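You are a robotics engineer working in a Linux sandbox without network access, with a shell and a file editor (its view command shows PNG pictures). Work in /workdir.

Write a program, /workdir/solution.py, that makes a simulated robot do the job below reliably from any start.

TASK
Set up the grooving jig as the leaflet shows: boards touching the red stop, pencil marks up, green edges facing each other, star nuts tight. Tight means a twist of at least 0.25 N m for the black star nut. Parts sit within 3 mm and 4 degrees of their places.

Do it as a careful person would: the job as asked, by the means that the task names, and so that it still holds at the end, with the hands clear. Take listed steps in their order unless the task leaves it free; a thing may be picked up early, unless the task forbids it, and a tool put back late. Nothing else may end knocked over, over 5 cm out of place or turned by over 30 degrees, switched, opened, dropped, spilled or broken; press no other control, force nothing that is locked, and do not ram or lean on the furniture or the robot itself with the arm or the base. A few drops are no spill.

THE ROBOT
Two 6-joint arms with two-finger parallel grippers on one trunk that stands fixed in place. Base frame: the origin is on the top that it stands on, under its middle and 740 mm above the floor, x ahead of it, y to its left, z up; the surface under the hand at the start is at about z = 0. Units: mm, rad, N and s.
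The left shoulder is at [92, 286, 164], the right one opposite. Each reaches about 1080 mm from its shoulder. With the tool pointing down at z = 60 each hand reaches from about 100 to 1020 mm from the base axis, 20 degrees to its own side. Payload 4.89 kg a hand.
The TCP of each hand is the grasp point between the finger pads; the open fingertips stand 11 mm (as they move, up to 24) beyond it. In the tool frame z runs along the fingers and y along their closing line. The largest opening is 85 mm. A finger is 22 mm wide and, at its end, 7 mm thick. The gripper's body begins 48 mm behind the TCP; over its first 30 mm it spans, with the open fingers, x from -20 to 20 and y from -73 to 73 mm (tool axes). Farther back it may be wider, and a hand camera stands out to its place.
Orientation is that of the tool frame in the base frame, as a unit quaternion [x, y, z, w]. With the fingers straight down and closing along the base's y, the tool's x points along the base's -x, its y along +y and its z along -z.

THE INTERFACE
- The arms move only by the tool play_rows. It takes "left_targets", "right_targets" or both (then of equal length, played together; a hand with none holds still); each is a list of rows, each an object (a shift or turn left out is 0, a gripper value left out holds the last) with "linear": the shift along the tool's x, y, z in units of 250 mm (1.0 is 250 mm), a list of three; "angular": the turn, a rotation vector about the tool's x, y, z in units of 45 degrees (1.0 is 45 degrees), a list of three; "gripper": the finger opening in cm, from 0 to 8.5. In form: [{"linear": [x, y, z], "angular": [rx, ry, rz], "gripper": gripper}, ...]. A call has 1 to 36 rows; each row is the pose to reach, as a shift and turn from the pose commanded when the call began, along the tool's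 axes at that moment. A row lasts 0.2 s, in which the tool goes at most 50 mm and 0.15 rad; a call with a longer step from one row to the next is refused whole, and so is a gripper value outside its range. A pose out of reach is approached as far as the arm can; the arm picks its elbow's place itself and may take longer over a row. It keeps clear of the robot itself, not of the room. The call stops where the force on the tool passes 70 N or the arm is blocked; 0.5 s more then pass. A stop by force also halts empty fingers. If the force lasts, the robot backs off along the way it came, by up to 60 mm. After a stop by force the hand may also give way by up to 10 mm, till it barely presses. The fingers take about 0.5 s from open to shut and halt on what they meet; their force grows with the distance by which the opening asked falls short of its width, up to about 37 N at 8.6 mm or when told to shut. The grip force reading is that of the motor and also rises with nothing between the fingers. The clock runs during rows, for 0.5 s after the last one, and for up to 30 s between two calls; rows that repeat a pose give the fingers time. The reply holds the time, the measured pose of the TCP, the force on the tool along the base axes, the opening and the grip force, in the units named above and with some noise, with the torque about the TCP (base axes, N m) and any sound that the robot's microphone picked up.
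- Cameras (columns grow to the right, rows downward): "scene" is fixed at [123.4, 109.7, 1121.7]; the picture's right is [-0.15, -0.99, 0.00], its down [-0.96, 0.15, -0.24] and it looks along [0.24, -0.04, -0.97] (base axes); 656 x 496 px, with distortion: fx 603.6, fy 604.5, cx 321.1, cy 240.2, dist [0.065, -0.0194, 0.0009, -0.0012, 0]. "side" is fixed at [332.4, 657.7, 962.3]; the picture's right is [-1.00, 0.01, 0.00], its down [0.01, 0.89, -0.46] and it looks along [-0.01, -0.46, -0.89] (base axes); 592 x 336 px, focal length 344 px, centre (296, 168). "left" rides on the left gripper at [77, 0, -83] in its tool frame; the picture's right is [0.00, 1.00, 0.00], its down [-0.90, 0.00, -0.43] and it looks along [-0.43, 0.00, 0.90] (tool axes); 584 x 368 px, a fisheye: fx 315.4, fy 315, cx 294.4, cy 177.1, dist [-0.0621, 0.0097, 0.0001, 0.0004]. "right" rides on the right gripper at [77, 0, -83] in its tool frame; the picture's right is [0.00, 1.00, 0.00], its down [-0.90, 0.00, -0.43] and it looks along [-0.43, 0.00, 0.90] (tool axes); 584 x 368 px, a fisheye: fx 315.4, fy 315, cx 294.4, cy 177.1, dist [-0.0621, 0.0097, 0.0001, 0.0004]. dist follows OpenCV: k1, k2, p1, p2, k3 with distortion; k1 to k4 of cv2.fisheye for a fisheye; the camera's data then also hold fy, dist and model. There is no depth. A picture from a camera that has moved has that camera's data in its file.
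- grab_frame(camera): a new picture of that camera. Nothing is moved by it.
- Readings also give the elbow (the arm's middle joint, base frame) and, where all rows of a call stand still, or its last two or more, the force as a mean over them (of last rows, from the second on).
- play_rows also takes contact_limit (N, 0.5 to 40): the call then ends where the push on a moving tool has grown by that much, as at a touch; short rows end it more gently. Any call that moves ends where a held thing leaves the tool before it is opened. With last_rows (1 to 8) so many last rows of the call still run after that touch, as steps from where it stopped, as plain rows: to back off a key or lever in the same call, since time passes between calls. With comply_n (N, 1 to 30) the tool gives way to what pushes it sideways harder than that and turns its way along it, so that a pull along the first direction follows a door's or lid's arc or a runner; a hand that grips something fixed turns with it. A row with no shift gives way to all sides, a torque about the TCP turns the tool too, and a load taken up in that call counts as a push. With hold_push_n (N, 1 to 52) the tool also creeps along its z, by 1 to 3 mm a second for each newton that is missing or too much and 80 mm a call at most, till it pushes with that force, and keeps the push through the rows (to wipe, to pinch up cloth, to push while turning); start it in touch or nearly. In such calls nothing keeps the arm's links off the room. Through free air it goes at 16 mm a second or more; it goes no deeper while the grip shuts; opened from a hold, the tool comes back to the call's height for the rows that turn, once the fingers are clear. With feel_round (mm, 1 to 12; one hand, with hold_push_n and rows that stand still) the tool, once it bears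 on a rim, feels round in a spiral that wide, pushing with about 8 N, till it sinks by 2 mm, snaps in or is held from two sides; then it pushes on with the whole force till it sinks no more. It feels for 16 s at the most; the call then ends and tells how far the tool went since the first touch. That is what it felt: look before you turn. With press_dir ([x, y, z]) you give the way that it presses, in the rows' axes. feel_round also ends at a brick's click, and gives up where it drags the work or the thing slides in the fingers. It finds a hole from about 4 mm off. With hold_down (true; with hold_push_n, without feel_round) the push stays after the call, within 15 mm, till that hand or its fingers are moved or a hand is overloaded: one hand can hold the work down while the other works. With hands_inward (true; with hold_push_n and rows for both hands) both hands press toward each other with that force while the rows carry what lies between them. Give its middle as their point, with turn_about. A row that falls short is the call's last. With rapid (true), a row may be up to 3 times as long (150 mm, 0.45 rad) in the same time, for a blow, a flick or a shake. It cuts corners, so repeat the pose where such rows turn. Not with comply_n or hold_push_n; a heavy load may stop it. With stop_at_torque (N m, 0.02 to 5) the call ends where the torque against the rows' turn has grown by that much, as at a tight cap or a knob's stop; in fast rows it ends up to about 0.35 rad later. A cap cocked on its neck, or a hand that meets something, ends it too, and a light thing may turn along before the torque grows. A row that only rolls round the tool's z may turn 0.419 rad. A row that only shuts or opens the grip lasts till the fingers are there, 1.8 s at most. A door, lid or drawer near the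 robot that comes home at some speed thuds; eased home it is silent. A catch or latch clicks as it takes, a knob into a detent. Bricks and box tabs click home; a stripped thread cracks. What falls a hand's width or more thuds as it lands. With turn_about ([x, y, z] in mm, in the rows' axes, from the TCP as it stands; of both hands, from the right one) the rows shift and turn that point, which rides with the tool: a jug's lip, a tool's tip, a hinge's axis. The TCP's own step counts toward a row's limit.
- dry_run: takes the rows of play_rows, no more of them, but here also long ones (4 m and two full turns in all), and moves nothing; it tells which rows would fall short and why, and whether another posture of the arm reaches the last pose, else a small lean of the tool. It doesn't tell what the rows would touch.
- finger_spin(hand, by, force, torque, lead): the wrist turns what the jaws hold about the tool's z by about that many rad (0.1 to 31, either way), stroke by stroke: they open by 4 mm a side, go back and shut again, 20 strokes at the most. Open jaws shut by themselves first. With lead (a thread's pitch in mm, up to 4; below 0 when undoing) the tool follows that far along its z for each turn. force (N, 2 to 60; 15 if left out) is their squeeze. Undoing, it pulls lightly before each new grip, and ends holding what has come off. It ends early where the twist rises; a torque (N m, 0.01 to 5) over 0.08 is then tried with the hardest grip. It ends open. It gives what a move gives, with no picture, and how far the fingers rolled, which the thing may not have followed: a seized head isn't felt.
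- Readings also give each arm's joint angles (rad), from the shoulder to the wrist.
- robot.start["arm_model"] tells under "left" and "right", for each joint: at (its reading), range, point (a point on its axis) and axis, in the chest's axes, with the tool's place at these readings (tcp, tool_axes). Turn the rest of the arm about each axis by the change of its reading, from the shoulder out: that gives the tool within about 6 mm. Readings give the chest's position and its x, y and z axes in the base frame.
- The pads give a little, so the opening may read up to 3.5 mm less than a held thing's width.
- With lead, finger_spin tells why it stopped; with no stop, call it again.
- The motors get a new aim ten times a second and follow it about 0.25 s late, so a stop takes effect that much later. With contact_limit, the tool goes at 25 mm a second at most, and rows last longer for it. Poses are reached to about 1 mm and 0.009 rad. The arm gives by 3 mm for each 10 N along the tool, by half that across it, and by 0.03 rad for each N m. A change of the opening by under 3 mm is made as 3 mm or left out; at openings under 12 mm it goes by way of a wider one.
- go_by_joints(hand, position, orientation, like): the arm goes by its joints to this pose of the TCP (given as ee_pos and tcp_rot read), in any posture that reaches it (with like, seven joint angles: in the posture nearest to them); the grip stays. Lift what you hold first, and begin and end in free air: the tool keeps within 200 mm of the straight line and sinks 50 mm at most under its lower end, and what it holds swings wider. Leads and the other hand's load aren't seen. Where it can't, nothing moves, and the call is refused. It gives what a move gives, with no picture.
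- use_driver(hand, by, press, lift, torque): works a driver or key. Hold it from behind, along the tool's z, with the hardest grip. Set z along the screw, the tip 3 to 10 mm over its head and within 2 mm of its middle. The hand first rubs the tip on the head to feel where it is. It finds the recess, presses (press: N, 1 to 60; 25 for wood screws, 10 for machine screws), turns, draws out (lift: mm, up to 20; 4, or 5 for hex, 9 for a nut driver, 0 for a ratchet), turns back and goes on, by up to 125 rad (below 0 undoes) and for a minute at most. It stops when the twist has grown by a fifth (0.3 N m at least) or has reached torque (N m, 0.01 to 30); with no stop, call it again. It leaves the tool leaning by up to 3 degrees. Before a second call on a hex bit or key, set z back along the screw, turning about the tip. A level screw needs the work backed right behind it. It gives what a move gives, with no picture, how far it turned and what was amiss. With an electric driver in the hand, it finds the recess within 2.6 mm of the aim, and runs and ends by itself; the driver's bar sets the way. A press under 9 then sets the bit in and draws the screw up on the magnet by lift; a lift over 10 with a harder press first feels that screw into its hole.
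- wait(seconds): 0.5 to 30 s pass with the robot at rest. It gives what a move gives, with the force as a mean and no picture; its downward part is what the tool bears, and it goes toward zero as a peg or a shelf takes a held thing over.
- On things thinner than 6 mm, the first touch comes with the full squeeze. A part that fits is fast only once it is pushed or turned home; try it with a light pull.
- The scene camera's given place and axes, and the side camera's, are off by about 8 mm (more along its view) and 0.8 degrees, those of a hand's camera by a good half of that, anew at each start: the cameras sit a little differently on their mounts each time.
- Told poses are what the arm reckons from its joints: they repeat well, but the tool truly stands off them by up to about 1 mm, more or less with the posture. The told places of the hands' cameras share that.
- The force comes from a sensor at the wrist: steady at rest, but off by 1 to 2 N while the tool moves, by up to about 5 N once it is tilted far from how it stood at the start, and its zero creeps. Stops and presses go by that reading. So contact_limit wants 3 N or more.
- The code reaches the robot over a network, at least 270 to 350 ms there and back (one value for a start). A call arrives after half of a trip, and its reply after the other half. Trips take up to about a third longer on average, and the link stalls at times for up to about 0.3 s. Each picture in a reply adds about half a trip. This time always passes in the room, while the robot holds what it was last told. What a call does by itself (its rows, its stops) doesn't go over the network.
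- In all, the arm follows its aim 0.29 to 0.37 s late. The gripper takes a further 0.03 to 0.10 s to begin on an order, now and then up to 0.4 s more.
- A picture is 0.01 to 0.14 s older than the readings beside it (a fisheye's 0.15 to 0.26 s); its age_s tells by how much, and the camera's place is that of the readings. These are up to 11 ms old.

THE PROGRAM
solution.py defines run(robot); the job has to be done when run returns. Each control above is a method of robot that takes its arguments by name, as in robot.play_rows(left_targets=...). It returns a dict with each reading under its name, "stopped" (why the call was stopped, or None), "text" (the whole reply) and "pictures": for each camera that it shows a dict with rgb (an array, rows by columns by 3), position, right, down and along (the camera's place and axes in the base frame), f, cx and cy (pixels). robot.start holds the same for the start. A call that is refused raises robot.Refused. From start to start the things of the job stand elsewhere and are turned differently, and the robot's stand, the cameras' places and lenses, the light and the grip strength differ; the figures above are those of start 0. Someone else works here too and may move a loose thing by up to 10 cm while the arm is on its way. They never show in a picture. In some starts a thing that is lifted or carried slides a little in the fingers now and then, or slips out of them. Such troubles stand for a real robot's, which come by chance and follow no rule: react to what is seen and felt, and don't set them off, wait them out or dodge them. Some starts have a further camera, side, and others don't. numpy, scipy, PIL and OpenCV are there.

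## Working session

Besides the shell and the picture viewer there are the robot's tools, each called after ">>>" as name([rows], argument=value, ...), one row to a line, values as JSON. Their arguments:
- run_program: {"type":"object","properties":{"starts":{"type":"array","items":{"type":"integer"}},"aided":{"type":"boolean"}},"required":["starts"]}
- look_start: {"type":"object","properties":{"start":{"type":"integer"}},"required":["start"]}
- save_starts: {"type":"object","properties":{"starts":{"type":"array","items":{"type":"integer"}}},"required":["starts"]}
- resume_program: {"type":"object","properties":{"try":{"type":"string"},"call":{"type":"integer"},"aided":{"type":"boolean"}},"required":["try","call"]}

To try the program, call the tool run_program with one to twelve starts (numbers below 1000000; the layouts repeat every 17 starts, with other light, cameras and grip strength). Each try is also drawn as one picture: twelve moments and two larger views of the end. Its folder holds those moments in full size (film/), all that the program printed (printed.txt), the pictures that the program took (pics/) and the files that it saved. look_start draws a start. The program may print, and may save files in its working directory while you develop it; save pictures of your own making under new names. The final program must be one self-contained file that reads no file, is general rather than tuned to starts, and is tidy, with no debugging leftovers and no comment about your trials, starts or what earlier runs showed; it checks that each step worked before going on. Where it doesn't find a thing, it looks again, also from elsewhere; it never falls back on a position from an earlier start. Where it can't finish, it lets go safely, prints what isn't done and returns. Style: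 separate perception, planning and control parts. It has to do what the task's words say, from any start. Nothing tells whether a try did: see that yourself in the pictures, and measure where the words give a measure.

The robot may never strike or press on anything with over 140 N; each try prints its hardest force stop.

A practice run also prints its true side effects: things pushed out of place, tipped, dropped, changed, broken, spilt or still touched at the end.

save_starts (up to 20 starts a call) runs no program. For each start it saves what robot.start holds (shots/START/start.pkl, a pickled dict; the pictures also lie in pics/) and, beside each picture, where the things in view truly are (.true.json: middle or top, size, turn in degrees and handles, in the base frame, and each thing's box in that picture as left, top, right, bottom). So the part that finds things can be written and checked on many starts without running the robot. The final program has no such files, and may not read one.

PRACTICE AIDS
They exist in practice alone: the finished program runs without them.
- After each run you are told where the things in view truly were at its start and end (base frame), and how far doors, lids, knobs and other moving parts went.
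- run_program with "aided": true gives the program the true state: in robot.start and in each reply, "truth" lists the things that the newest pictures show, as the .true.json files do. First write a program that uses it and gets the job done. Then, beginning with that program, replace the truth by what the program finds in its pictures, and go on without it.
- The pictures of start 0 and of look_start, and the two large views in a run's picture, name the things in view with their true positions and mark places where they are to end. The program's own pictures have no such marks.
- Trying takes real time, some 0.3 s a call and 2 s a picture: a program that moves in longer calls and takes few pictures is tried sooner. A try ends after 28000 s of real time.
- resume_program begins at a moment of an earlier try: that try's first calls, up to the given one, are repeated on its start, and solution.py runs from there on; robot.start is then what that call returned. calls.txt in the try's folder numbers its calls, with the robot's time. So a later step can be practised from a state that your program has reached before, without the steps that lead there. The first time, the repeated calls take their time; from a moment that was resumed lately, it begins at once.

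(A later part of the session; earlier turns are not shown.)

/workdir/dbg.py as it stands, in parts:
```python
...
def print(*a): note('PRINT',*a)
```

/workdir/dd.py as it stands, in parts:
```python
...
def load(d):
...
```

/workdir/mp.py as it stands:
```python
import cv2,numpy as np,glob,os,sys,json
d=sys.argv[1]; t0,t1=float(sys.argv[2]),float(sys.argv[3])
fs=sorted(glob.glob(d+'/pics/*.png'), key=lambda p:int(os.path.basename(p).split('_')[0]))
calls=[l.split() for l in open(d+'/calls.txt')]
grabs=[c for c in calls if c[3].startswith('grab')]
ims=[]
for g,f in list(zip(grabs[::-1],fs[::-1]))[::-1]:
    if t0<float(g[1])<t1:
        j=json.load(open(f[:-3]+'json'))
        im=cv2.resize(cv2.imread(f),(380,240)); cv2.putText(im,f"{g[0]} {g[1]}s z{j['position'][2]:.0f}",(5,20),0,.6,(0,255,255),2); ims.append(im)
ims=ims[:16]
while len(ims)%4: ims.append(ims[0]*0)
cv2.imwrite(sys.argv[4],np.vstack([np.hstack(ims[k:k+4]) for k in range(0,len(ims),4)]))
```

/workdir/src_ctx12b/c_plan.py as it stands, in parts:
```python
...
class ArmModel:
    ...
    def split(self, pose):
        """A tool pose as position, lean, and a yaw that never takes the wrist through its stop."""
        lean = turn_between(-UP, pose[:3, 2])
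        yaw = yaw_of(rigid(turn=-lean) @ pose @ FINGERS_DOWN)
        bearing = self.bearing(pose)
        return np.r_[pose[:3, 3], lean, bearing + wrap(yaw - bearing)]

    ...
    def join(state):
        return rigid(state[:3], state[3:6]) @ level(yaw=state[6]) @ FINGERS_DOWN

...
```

>>> run_program(starts=[196,195,184,185,180,181,182])

```text
start 196: the program ran to its end; ended at 1921 s after 580 calls; force stops 0; side effects: none; picture: runs/040_start196/film.png
truly, at the start (base frame, mm): penciled maple board middle [260.0, 242.0, 8.0], turned -1.0 degrees; walnut fence strip middle [286.0, 492.0, 8.0], turned 5.0 degrees; green-edged guide rail middle [250.0, -351.0, 6.0], turned 95.0 degrees; penciled maple board middle [309.0, 358.0, 8.0], turned -1.0 degrees; walnut fence strip middle [158.0, -237.0, 8.0], turned -10.0 degrees; green-edged guide rail middle [321.0, -438.0, 6.0], turned 82.0 degrees; wide washer middle [395.0, 46.0, 18.0], turned -90.0 degrees; wide washer middle [395.0, 2.0, 18.0], turned -90.0 degrees; wide washer middle [395.0, -42.0, 18.0], turned -90.0 degrees; wide washer middle [395.0, -86.0, 18.0], turned -90.0 degrees; black star nut middle [358.0, 172.0, 13.0], turned 13.0 degrees; black star nut middle [395.0, 94.0, 22.0], turned -90.0 degrees; black star nut middle [400.0, -308.0, 13.0], turned -10.0 degrees; black star nut middle [432.0, -140.0, 15.0], turned 57.0 degrees; grooving jig leaflet middle [570.0, -33.0, 133.0], turned -92.0 degrees; hardware board middle [395.0, -20.0, 9.0], turned -90.0 degrees
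truly, at the end (base frame, mm): penciled maple board middle [204.0, -20.0, 26.0], turned -90.0 degrees; walnut fence strip middle [159.0, -20.0, 26.0], turned 90.0 degrees; green-edged guide rail middle [230.0, -83.0, 40.0], turned -90.0 degrees; penciled maple board middle [256.0, -20.0, 26.0], turned -90.0 degrees; walnut fence strip middle [302.0, -20.0, 26.0], turned -90.0 degrees; green-edged guide rail middle [231.0, 43.0, 40.0], turned 90.0 degrees; wide washer middle [302.0, -82.0, 47.0], turned 160.0 degrees; wide washer middle [158.0, 43.0, 47.0], turned 16.0 degrees; wide washer middle [301.0, 43.0, 47.0], turned 26.0 degrees; wide washer middle [159.0, -83.0, 47.0], turned -89.0 degrees; black star nut middle [159.0, 42.0, 60.0], turned -60.0 degrees; black star nut middle [301.0, 42.0, 60.0], turned -39.0 degrees; black star nut middle [159.0, -83.0, 60.0], turned 140.0 degrees; black star nut middle [301.0, -83.0, 60.0], turned -33.0 degrees; lattice parts board middle [235.0, 905.0, 10.0], turned -90.0 degrees
guide rail 1: stopped in row 6 (right hand): the held thing left the tool; the commanded pose is now the measured one
The jig is set up.

start 195: the program ran to its end; ended at 1892 s after 577 calls; force stops 0; side effects: none; picture: runs/040_start195/film.png
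truly, at the start (base frame, mm): penciled maple board middle [272.0, 179.0, 8.0], turned 4.0 degrees; walnut fence strip middle [374.0, 404.0, 8.0], turned -26.0 degrees; green-edged guide rail middle [266.0, -370.0, 6.0], turned 88.0 degrees; penciled maple board middle [311.0, 261.0, 8.0], turned 1.0 degrees; walnut fence strip middle [134.0, -286.0, 8.0], turned 170.0 degrees; green-edged guide rail middle [281.0, -439.0, 6.0], turned 85.0 degrees; wide washer middle [434.0, -17.0, 18.0], turned -90.0 degrees; wide washer middle [434.0, -61.0, 18.0], turned -90.0 degrees; wide washer middle [435.0, -105.0, 18.0], turned -90.0 degrees; wide washer middle [435.0, -149.0, 18.0], turned -90.0 degrees; black star nut middle [404.0, 94.0, 21.0], turned 30.0 degrees; black star nut middle [369.0, -280.0, 15.0], turned -15.0 degrees; black star nut middle [474.0, -223.0, 15.0], turned 126.0 degrees; black star nut middle [427.0, -361.0, 13.0], turned -41.0 degrees; grooving jig leaflet middle [627.0, -136.0, 133.0], turned -89.0 degrees; hardware board middle [434.0, -83.0, 9.0], turned -90.0 degrees
truly, at the end (base frame, mm): penciled maple board middle [254.0, -70.0, 26.0], turned -90.0 degrees; walnut fence strip middle [209.0, -70.0, 26.0], turned -90.0 degrees; green-edged guide rail middle [280.0, -8.0, 40.0], turned 90.0 degrees; penciled maple board middle [306.0, -70.0, 26.0], turned -90.0 degrees; walnut fence strip middle [351.0, -70.0, 26.0], turned 90.0 degrees; green-edged guide rail middle [281.0, -133.0, 40.0], turned -90.0 degrees; wide washer middle [209.0, -8.0, 47.0], turned -158.0 degrees; wide washer middle [351.0, -7.0, 47.0], turned -158.0 degrees; wide washer middle [351.0, -133.0, 47.0], turned -171.0 degrees; wide washer middle [208.0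, -133.0, 47.0], turned -22.0 degrees; black star nut middle [209.0, -8.0, 60.0], turned 140.0 degrees; black star nut middle [351.0, -8.0, 60.0], turned -126.0 degrees; black star nut middle [351.0, -133.0, 60.0], turned 117.0 degrees; black star nut middle [209.0, -133.0, 60.0], turned 174.0 degrees; pointed walnut brace middle [337.0, 777.0, 15.0], turned 0.0 degrees; pointed walnut brace middle [233.0, 777.0, 15.0], turned 0.0 degrees
board 2: the board is not where it was
fence strip 2: stopped in row 4 (right hand): the held thing left the tool; the commanded pose is now the measured one
The jig is set up.

start 184: the program ran to its end; ended at 1740 s after 539 calls; force stops 0; side effects: none; picture: runs/040_start184/film.png
truly, at the start (base frame, mm): penciled maple board middle [299.0, 386.0, 8.0], turned -1.0 degrees; walnut fence strip middle [330.0, 602.0, 8.0], turned -41.0 degrees; green-edged guide rail middle [378.0, -199.0, 6.0], turned 94.0 degrees; penciled maple board middle [325.0, 469.0, 8.0], turned 0.0 degrees; walnut fence strip middle [280.0, -106.0, 8.0], turned 3.0 degrees; green-edged guide rail middle [99.0, -266.0, 6.0], turned 27.0 degrees; wide washer middle [444.0, 199.0, 18.0], turned -90.0 degrees; wide washer middle [444.0, 155.0, 18.0], turned -90.0 degrees; wide washer middle [444.0, 111.0, 18.0], turned -90.0 degrees; wide washer middle [444.0, 67.0, 18.0], turned -90.0 degrees; black star nut middle [499.0, 176.0, 13.0], turned 91.0 degrees; black star nut middle [444.0, 247.0, 22.0], turned -90.0 degrees; black star nut middle [519.0, -152.0, 13.0], turned 154.0 degrees; black star nut middle [362.0, -288.0, 13.0], turned 149.0 degrees; grooving jig leaflet middle [629.0, 130.0, 133.0], turned -90.0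 degrees; hardware board middle [444.0, 133.0, 9.0], turned -90.0 degrees
truly, at the end (base frame, mm): penciled maple board middle [306.0, 130.0, 26.0], turned -90.0 degrees; walnut fence strip middle [351.0, 130.0, 26.0], turned -90.0 degrees; green-edged guide rail middle [281.0, 192.0, 40.0], turned 90.0 degrees; penciled maple board middle [253.0, 130.0, 26.0], turned -90.0 degrees; walnut fence strip middle [209.0, 130.0, 26.0], turned 90.0 degrees; green-edged guide rail middle [280.0, 67.0, 40.0], turned -90.0 degrees; wide washer middle [351.0, 68.0, 47.0], turned -113.0 degrees; wide washer middle [209.0, 193.0, 47.0], turned -67.0 degrees; wide washer middle [352.0, 192.0, 47.0], turned -159.0 degrees; wide washer middle [209.0, 67.0, 47.0], turned -113.0 degrees; black star nut middle [209.0, 192.0, 60.0], turned -7.0 degrees; black star nut middle [351.0, 192.0, 60.0], turned 85.0 degrees; black star nut middle [209.0, 67.0, 60.0], turned 0.0 degrees; black star nut middle [351.0, 67.0, 60.0], turned -65.0 degrees
guide rail 2: stopped in row 6 (right hand): the held thing left the tool; the commanded pose is now the measured one
The jig is set up.

start 185: the program ran to its end; ended at 1705 s after 548 calls; force stops 1, the hardest at 70 N; side effects: none; picture: runs/040_start185/film.png
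truly, at the start (base frame, mm): penciled maple board middle [316.0, 192.0, 8.0], turned -3.0 degrees; walnut fence strip middle [259.0, 428.0, 8.0], turned -69.0 degrees; green-edged guide rail middle [243.0, -396.0, 6.0], turned 80.0 degrees; penciled maple board middle [325.0, 269.0, 8.0], turned 0.0 degrees; walnut fence strip middle [167.0, -305.0, 8.0], turned -6.0 degrees; green-edged guide rail middle [220.0, -498.0, 6.0], turned 75.0 degrees; wide washer middle [445.0, -4.0, 18.0], turned -90.0 degrees; wide washer middle [445.0, -48.0, 18.0], turned -90.0 degrees; wide washer middle [445.0, -92.0, 18.0], turned -90.0 degrees; wide washer middle [445.0, -136.0, 18.0], turned -90.0 degrees; black star nut middle [402.0, 113.0, 15.0], turned -84.0 degrees; black star nut middle [493.0, 102.0, 13.0], turned -3.0 degrees; black star nut middle [358.0, -305.0, 13.0], turned -128.0 degrees; black star nut middle [463.0, -313.0, 13.0], turned -118.0 degrees; grooving jig leaflet middle [629.0, -70.0, 133.0], turned -90.0 degrees; hardware board middle [445.0, -70.0, 9.0], turned -90.0 degrees
truly, at the end (base frame, mm): penciled maple board middle [254.0, -70.0, 26.0], turned -90.0 degrees; walnut fence strip middle [351.0, -70.0, 26.0], turned 90.0 degrees; green-edged guide rail middle [280.0, -7.0, 40.0], turned 90.0 degrees; penciled maple board middle [306.0, -70.0, 26.0], turned -90.0 degrees; walnut fence strip middle [210.0, -70.0, 26.0], turned 90.0 degrees; green-edged guide rail middle [280.0, -132.0, 40.0], turned -90.0 degrees; wide washer middle [209.0, -8.0, 47.0], turned -86.0 degrees; wide washer middle [351.0, -7.0, 47.0], turned 164.0 degrees; wide washer middle [351.0, -133.0, 47.0], turned -165.0 degrees; wide washer middle [209.0, -132.0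, 47.0], turned -87.0 degrees; black star nut middle [209.0, -8.0, 60.0], turned 22.0 degrees; black star nut middle [351.0, -8.0, 60.0], turned 139.0 degrees; black star nut middle [209.0, -133.0, 60.0], turned 134.0 degrees; black star nut middle [351.0, -133.0, 60.0], turned 140.0 degrees; pointed walnut brace middle [337.0, 777.0, 15.0], turned 0.0 degrees; pointed walnut brace middle [233.0, 777.0, 15.0], turned 0.0 degrees
star nut 4: the star nut is not where it was
The jig is set up.

start 180: the program ran to its end; ended at 1838 s after 568 calls; force stops 0; side effects: none; picture: runs/040_start180/film.png
truly, at the start (base frame, mm): penciled maple board middle [414.0, 225.0, 8.0], turned 1.0 degrees; walnut fence strip middle [343.0, 499.0, 8.0], turned 82.0 degrees; green-edged guide rail middle [325.0, -320.0, 6.0], turned 90.0 degrees; penciled maple board middle [369.0, 309.0, 8.0], turned 0.0 degrees; walnut fence strip middle [320.0, -256.0, 8.0], turned 2.0 degrees; green-edged guide rail middle [278.0, -447.0, 6.0], turned -89.0 degrees; wide washer middle [507.0, -22.0, 18.0], turned -86.0 degrees; wide washer middle [510.0, -66.0, 18.0], turned -86.0 degrees; wide washer middle [513.0, -110.0, 18.0], turned -86.0 degrees; wide washer middle [516.0, -154.0, 18.0], turned -86.0 degrees; black star nut middle [523.0, 86.0, 22.0], turned -7.0 degrees; black star nut middle [504.0, 26.0, 22.0], turned -86.0 degrees; black star nut middle [532.0, -335.0, 13.0], turned 85.0 degrees; black star nut middle [191.0, -370.0, 13.0], turned -153.0 degrees; grooving jig leaflet middle [669.0, -48.0, 133.0], turned -89.0 degrees; hardware board middle [512.0, -88.0, 9.0], turned -86.0 degrees
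truly, at the end (base frame, mm): penciled maple board middle [304.0, -20.0, 26.0], turned -90.0 degrees; walnut fence strip middle [401.0, -20.0, 26.0], turned 90.0 degrees; green-edged guide rail middle [330.0, 43.0, 40.0], turned 90.0 degrees; penciled maple board middle [356.0, -20.0, 26.0], turned -90.0 degrees; walnut fence strip middle [259.0, -20.0, 26.0], turned 90.0 degrees; green-edged guide rail middle [330.0, -83.0, 40.0], turned -90.0 degrees; wide washer middle [401.0, -82.0, 47.0], turned -93.0 degrees; wide washer middle [259.0, 42.0, 47.0], turned -120.0 degrees; wide washer middle [401.0, 42.0, 47.0], turned -166.0 degrees; black star nut middle [259.0, 43.0, 60.0], turned 141.0 degrees; black star nut middle [401.0, 43.0, 60.0], turned -144.0 degrees; black star nut middle [259.0, -83.0, 60.0], turned -102.0 degrees; black star nut middle [401.0, -82.0, 60.0], turned -79.0 degrees; lattice parts board middle [335.0, 905.0, 10.0], turned -90.0 degrees
fence strip 2: stopped in row 12 (left hand): the held thing left the tool; the commanded pose is now the measured one
guide rail 2: the guide rail is not where it was
The jig is set up.

start 181: the program ran to its end; ended at 2653 s after 840 calls; force stops 0; side effects: none; picture: runs/040_start181/film.png
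truly, at the start (base frame, mm): penciled maple board middle [406.0, 347.0, 8.0], turned 0.0 degrees; walnut fence strip middle [198.0, 596.0, 8.0], turned -4.0 degrees; green-edged guide rail middle [353.0, -226.0, 6.0], turned 84.0 degrees; penciled maple board middle [314.0, 433.0, 8.0], turned 6.0 degrees; walnut fence strip middle [296.0, -150.0, 8.0], turned 2.0 degrees; green-edged guide rail middle [313.0, -337.0, 6.0], turned -89.0 degrees; wide washer middle [508.0, 156.0, 18.0], turned -92.0 degrees; wide washer middle [507.0, 112.0, 18.0], turned -92.0 degrees; wide washer middle [505.0, 68.0, 18.0], turned -92.0 degrees; wide washer middle [503.0, 24.0, 18.0], turned -92.0 degrees; black star nut middle [513.0, 268.0, 22.0], turned -92.0 degrees; black star nut middle [510.0, 204.0, 22.0], turned -92.0 degrees; black star nut middle [501.0, -23.0, 22.0], turned -92.0 degrees; black star nut middle [508.0, -167.0, 13.0], turned -10.0 degrees; grooving jig leaflet middle [663.0, -54.0, 133.0], turned -91.0 degrees; hardware board middle [506.0, 90.0, 9.0], turned -92.0 degrees
truly, at the end (base frame, mm): penciled maple board middle [304.0, 80.0, 26.0], turned -90.0 degrees; walnut fence strip middle [292.0, 619.0, 18.0], turned -7.0 degrees; green-edged guide rail middle [353.0, -226.0, 6.0], turned 84.0 degrees; penciled maple board middle [356.0, 80.0, 26.0], turned -90.0 degrees; walnut fence strip middle [259.0, 80.0, 26.0], turned 90.0 degrees; green-edged guide rail middle [313.0, -337.0, 6.0], turned -89.0 degrees; wide washer middle [508.0, 156.0, 18.0], turned -92.0 degrees; wide washer middle [507.0, 112.0, 18.0], turned -92.0 degrees; wide washer middle [505.0, 68.0, 18.0], turned -92.0 degrees; wide washer middle [503.0, 24.0, 18.0], turned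 -92.0 degrees; black star nut middle [513.0, 268.0, 22.0], turned -92.0 degrees; black star nut middle [510.0, 204.0, 22.0], turned -92.0 degrees; black star nut middle [501.0, -23.0, 22.0], turned -92.0 degrees; black star nut middle [508.0, -167.0, 13.0], turned -10.0 degrees; pointed walnut brace middle [283.0, 927.0, 15.0], turned 0.0 degrees; pointed walnut brace middle [387.0, 927.0, 15.0], turned 0.0 degrees
fence strip 1: the fence strip is not where it was
fence strip 2: stopped in row 4 (left hand): the held thing left the tool; the commanded pose is now the measured one
fence strip 2: the fingers can't get at the fence strip
fence strip 2: the fence strip is not where it was
fence strip 2: the fingers can't get at the fence strip
fence strip 2: the fence strip is not where it was
fence strip 2: the fence strip is not where it was
fence strip 2: the fence strip is not where it was
fence strip 2: the fence strip is not where it was
fence strip 2: the fence strip is not where it was
fence strip 2: the fingers can't get at the fence strip
fence strip 2: the fence strip is not where it was
fence strip 2: the fence strip is not where it was
fence strip 2: the fence strip is not where it was
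fence strip 2: the fingers can't get at the fence strip
fence strip 2: the fence strip is not where it was
fence strip 2: the fence strip is not where it was
fence strip 2: the fence strip is not where it was
fence strip 2: the fence strip is not where it was
Not done: fence strip 2, guide rail 1, guide rail 2, washer 1, washer 2, washer 3, washer 4, star nut 1, star nut 2, star nut 3, star nut 4, the last check

start 182: the program ran to its end; ended at 1785 s after 532 calls; force stops 0; side effects: none; picture: runs/040_start182/film.png
truly, at the start (base frame, mm): penciled maple board middle [425.0, 342.0, 8.0], turned 1.0 degrees; walnut fence strip middle [211.0, 526.0, 8.0], turned -8.0 degrees; green-edged guide rail middle [300.0, -236.0, 6.0], turned 87.0 degrees; penciled maple board middle [387.0, 421.0, 8.0], turned -2.0 degrees; walnut fence strip middle [324.0, -141.0, 8.0], turned 1.0 degrees; green-edged guide rail middle [315.0, -347.0, 6.0], turned -94.0 degrees; wide washer middle [490.0, 158.0, 18.0], turned -88.0 degrees; wide washer middle [491.0, 114.0, 18.0], turned -88.0 degrees; wide washer middle [492.0, 70.0, 18.0], turned -88.0 degrees; wide washer middle [494.0, 26.0, 18.0], turned -88.0 degrees; black star nut middle [454.0, 269.0, 21.0], turned -124.0 degrees; black star nut middle [526.0, 259.0, 13.0], turned -82.0 degrees; black star nut middle [458.0, -276.0, 13.0], turned 13.0 degrees; black star nut middle [520.0, -205.0, 13.0], turned -65.0 degrees; grooving jig leaflet middle [679.0, 80.0, 133.0], turned -90.0 degrees; hardware board middle [492.0, 92.0, 9.0], turned -88.0 degrees
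truly, at the end (base frame, mm): penciled maple board middle [356.0, 80.0, 26.0], turned -90.0 degrees; walnut fence strip middle [402.0, 80.0, 26.0], turned 90.0 degrees; green-edged guide rail middle [330.0, 142.0, 40.0], turned 90.0 degrees; penciled maple board middle [304.0, 80.0, 26.0], turned -90.0 degrees; walnut fence strip middle [259.0, 80.0, 26.0], turned 90.0 degrees; green-edged guide rail middle [331.0, 17.0, 40.0], turned -90.0 degrees; wide washer middle [259.0, 142.0, 47.0], turned -158.0 degrees; wide washer middle [401.0, 142.0, 47.0], turned -156.0 degrees; wide washer middle [401.0, 17.0, 47.0], turned 158.0 degrees; wide washer middle [259.0, 18.0, 47.0], turned -158.0 degrees; black star nut middle [259.0, 143.0, 60.0], turned 80.0 degrees; black star nut middle [401.0, 143.0, 60.0], turned 57.0 degrees; black star nut middle [401.0, 18.0, 60.0], turned 155.0 degrees; black star nut middle [259.0, 17.0, 60.0], turned 93.0 degrees
board 1: the board is not where it was
The jig is set up.
```

```bash
cd /workdir; python3 - <<'E'
import json,glob,os,numpy as np
d='runs/040_start181'
fs=sorted(glob.glob(d+'/pics/*.json'), key=lambda p:int(os.path.basename(p).split('_')[0]))
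calls=[l.split() for l in open(d+'/calls.txt')]
grabs=[c for c in calls if c[3].startswith('grab')]
o=[]
for g,f in list(zip(grabs[::-1],fs[::-1]))[::-1]:
    if 330<float(g[1])<900:
        j=json.load(open(f)); o.append('%s/%s:%d,%d,%d'%(g[0],g[1],*j['position']))
print(' '.join(o))
E
python3 mp.py runs/040_start181 395 560 v/a.png
```

```text
141/338.7:329,80,317 143/342.0:218,-149,232 145/346.3:296,-227,231 147/350.9:230,-191,293 149/353.9:256,-85,293 151/357.3:371,-169,293 153/365.0:224,419,478 155/368.5:307,89,479 157/371.6:435,300,478 160/378.9:227,-420,479 162/382.4:305,-89,478 164/385.5:436,-300,478 166/419.4:327,80,318 168/422.4:184,79,185 174/433.0:329,79,316 176/436.0:184,77,186 182/446.9:329,79,317 184/450.5:173,-196,231 186/453.4:279,-222,231 188/458.4:162,-159,207 190/460.8:162,-159,141 194/467.9:162,-159,207 196/472.3:257,3,206 198/474.4:258,4,171 204/488.1:328,79,316 206/490.0:328,79,316 209/500.7:122,710,261 211/509.5:311,666,260 213/513.5:314,588,185 215/515.9:313,588,120 219/523.0:312,587,185 223/533.8:237,642,294 225/536.7:271,538,293 227/539.2:330,535,293 229/544.5:364,539,478 231/547.8:245,259,479 233/551.1:447,60,478 236/559.5:365,-540,478 238/562.9:246,-260,478 240/566.2:446,-60,478 242/599.3:329,79,317 245/608.5:211,664,234 247/612.8:244,561,233 249/621.1:350,664,233 251/624.0:384,561,233 253/631.1:71,664,234 255/636.9:174,698,233 258/658.5:314,477,233 260/664.7:352,433,234 262/675.5:235,659,232 264/678.4:269,556,231 266/684.7:229,602,294 268/687.5:312,532,293 270/691.2:299,685,293 272/695.9:296,469,479 274/699.4:385,149,479 277/707.1:296,-470,478 279/710.6:386,-150,479 281/738.0:330,79,317 284/746.4:229,608,242 286/750.8:311,538,241 288/755.3:242,569,293 290/758.3:349,552,293 292/762.0:259,677,292 294/765.9:225,419,478 296/769.4:305,90,478 298/772.5:436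,300,478 301/779.8:226,-420,479 303/783.2:306,-89,478 305/786.4:436,-300,478 307/820.3:329,80,317 310/828.7:217,583,234 312/833.1:324,568,233 314/838.9:232,571,229 316/841.8:339,554,228 318/850.3:233,644,293 320/853.2:275,543,293 322/855.7:334,544,293 324/861.2:365,539,479 326/864.5:246,260,479 328/867.8:446,60,479 331/876.1:367,-539,478 333/879.4:244,-260,478 335/882.8:446,-59,477
```

View /workdir/v/a.png

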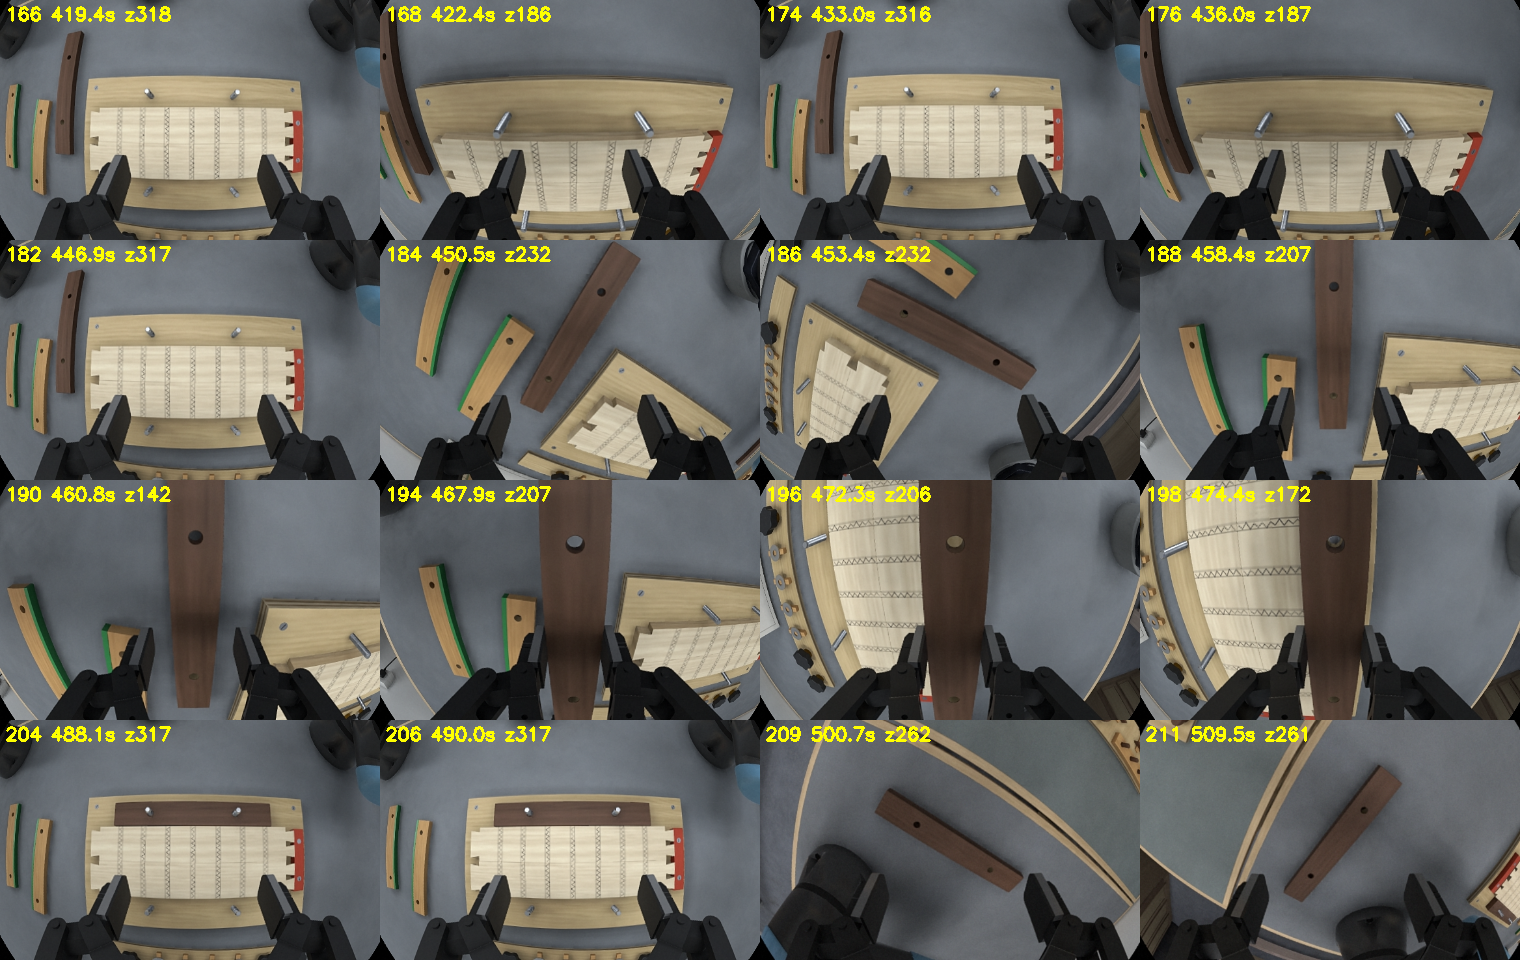

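```bash
cd /workdir && python3 mp.py runs/040_start181 512 690 v/a.png; grep -n "^def \|^class \|^[A-Z_]* = " src/b_percep.py | head -80
```

```text
7:class Lens:
38:class Picture:
101:def disc(radius):
105:def sample(image, pixels, outside=0.0):
117:HUES = {"grey": (0, 0), "plywood": (15, 30), "maple": (10, 18), "walnut": (30, 20), "beech": (26, 42),
119:HUE_SPREADS = {"grey": 7, "plywood": 7, "maple": 6, "walnut": 9, "beech": 8, "green": 25, "red": 25, "brass": 28}
123:def hue_of(rgb):
128:def likeness(rgb, material):
136:def learn_table_tint(pictures):
150:class Edges:
163:def outline_edges(corners, height, material, side_height, spacing=5.0):
176:def circle_edges(centres, radius, material, hole=False, count=16):
182:def rectangle(low_x, high_x, half_width):
187:class Sighting:
200:def seek_edges(picture, pose, edges, reach, hidden=None):
238:def edge_strength(slope, material):
244:def solve_robustly(sightings, place, start, spreads, scale):
267:def stud_edges(eye, foot):
288:JIG_EDGES = [outline_edges(rectangle(*JIG_ENDS, JIG_HALF[1]), 0, "plywood", JIG_TOP),
293:def calibrate(pictures, jig):
318:class Mosaic:
382:def box_test(half_length, half_width, middle=(0, 0)):
386:def slab_patches(material, half_length, half_width):
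393:def table_brightness(rgb, seen):
401:def paper_likeness(rgb, seen):
406:def find_jig(pictures):
414:def find_leaflet(pictures, jig):
426:def flat_edges(kind, flush):
446:def fit_flat(kind, pictures, guess, spreads, reaches, covers=(), flush=False):
470:def mark_contrast(kind, pictures, pose):
491:def pencil_marks_show(picture, board):
503:def right_way_round(kind, pictures, pose):
507:def fit_lying(kind, pictures, guess):
525:def find_flat(kind, pictures, count, height, **region):
543:def fit_held_flat(kind, picture, guess):
557:def cover_of(picture, parts, margin=3):
563:def fit_jig(picture, guess, parts):
```

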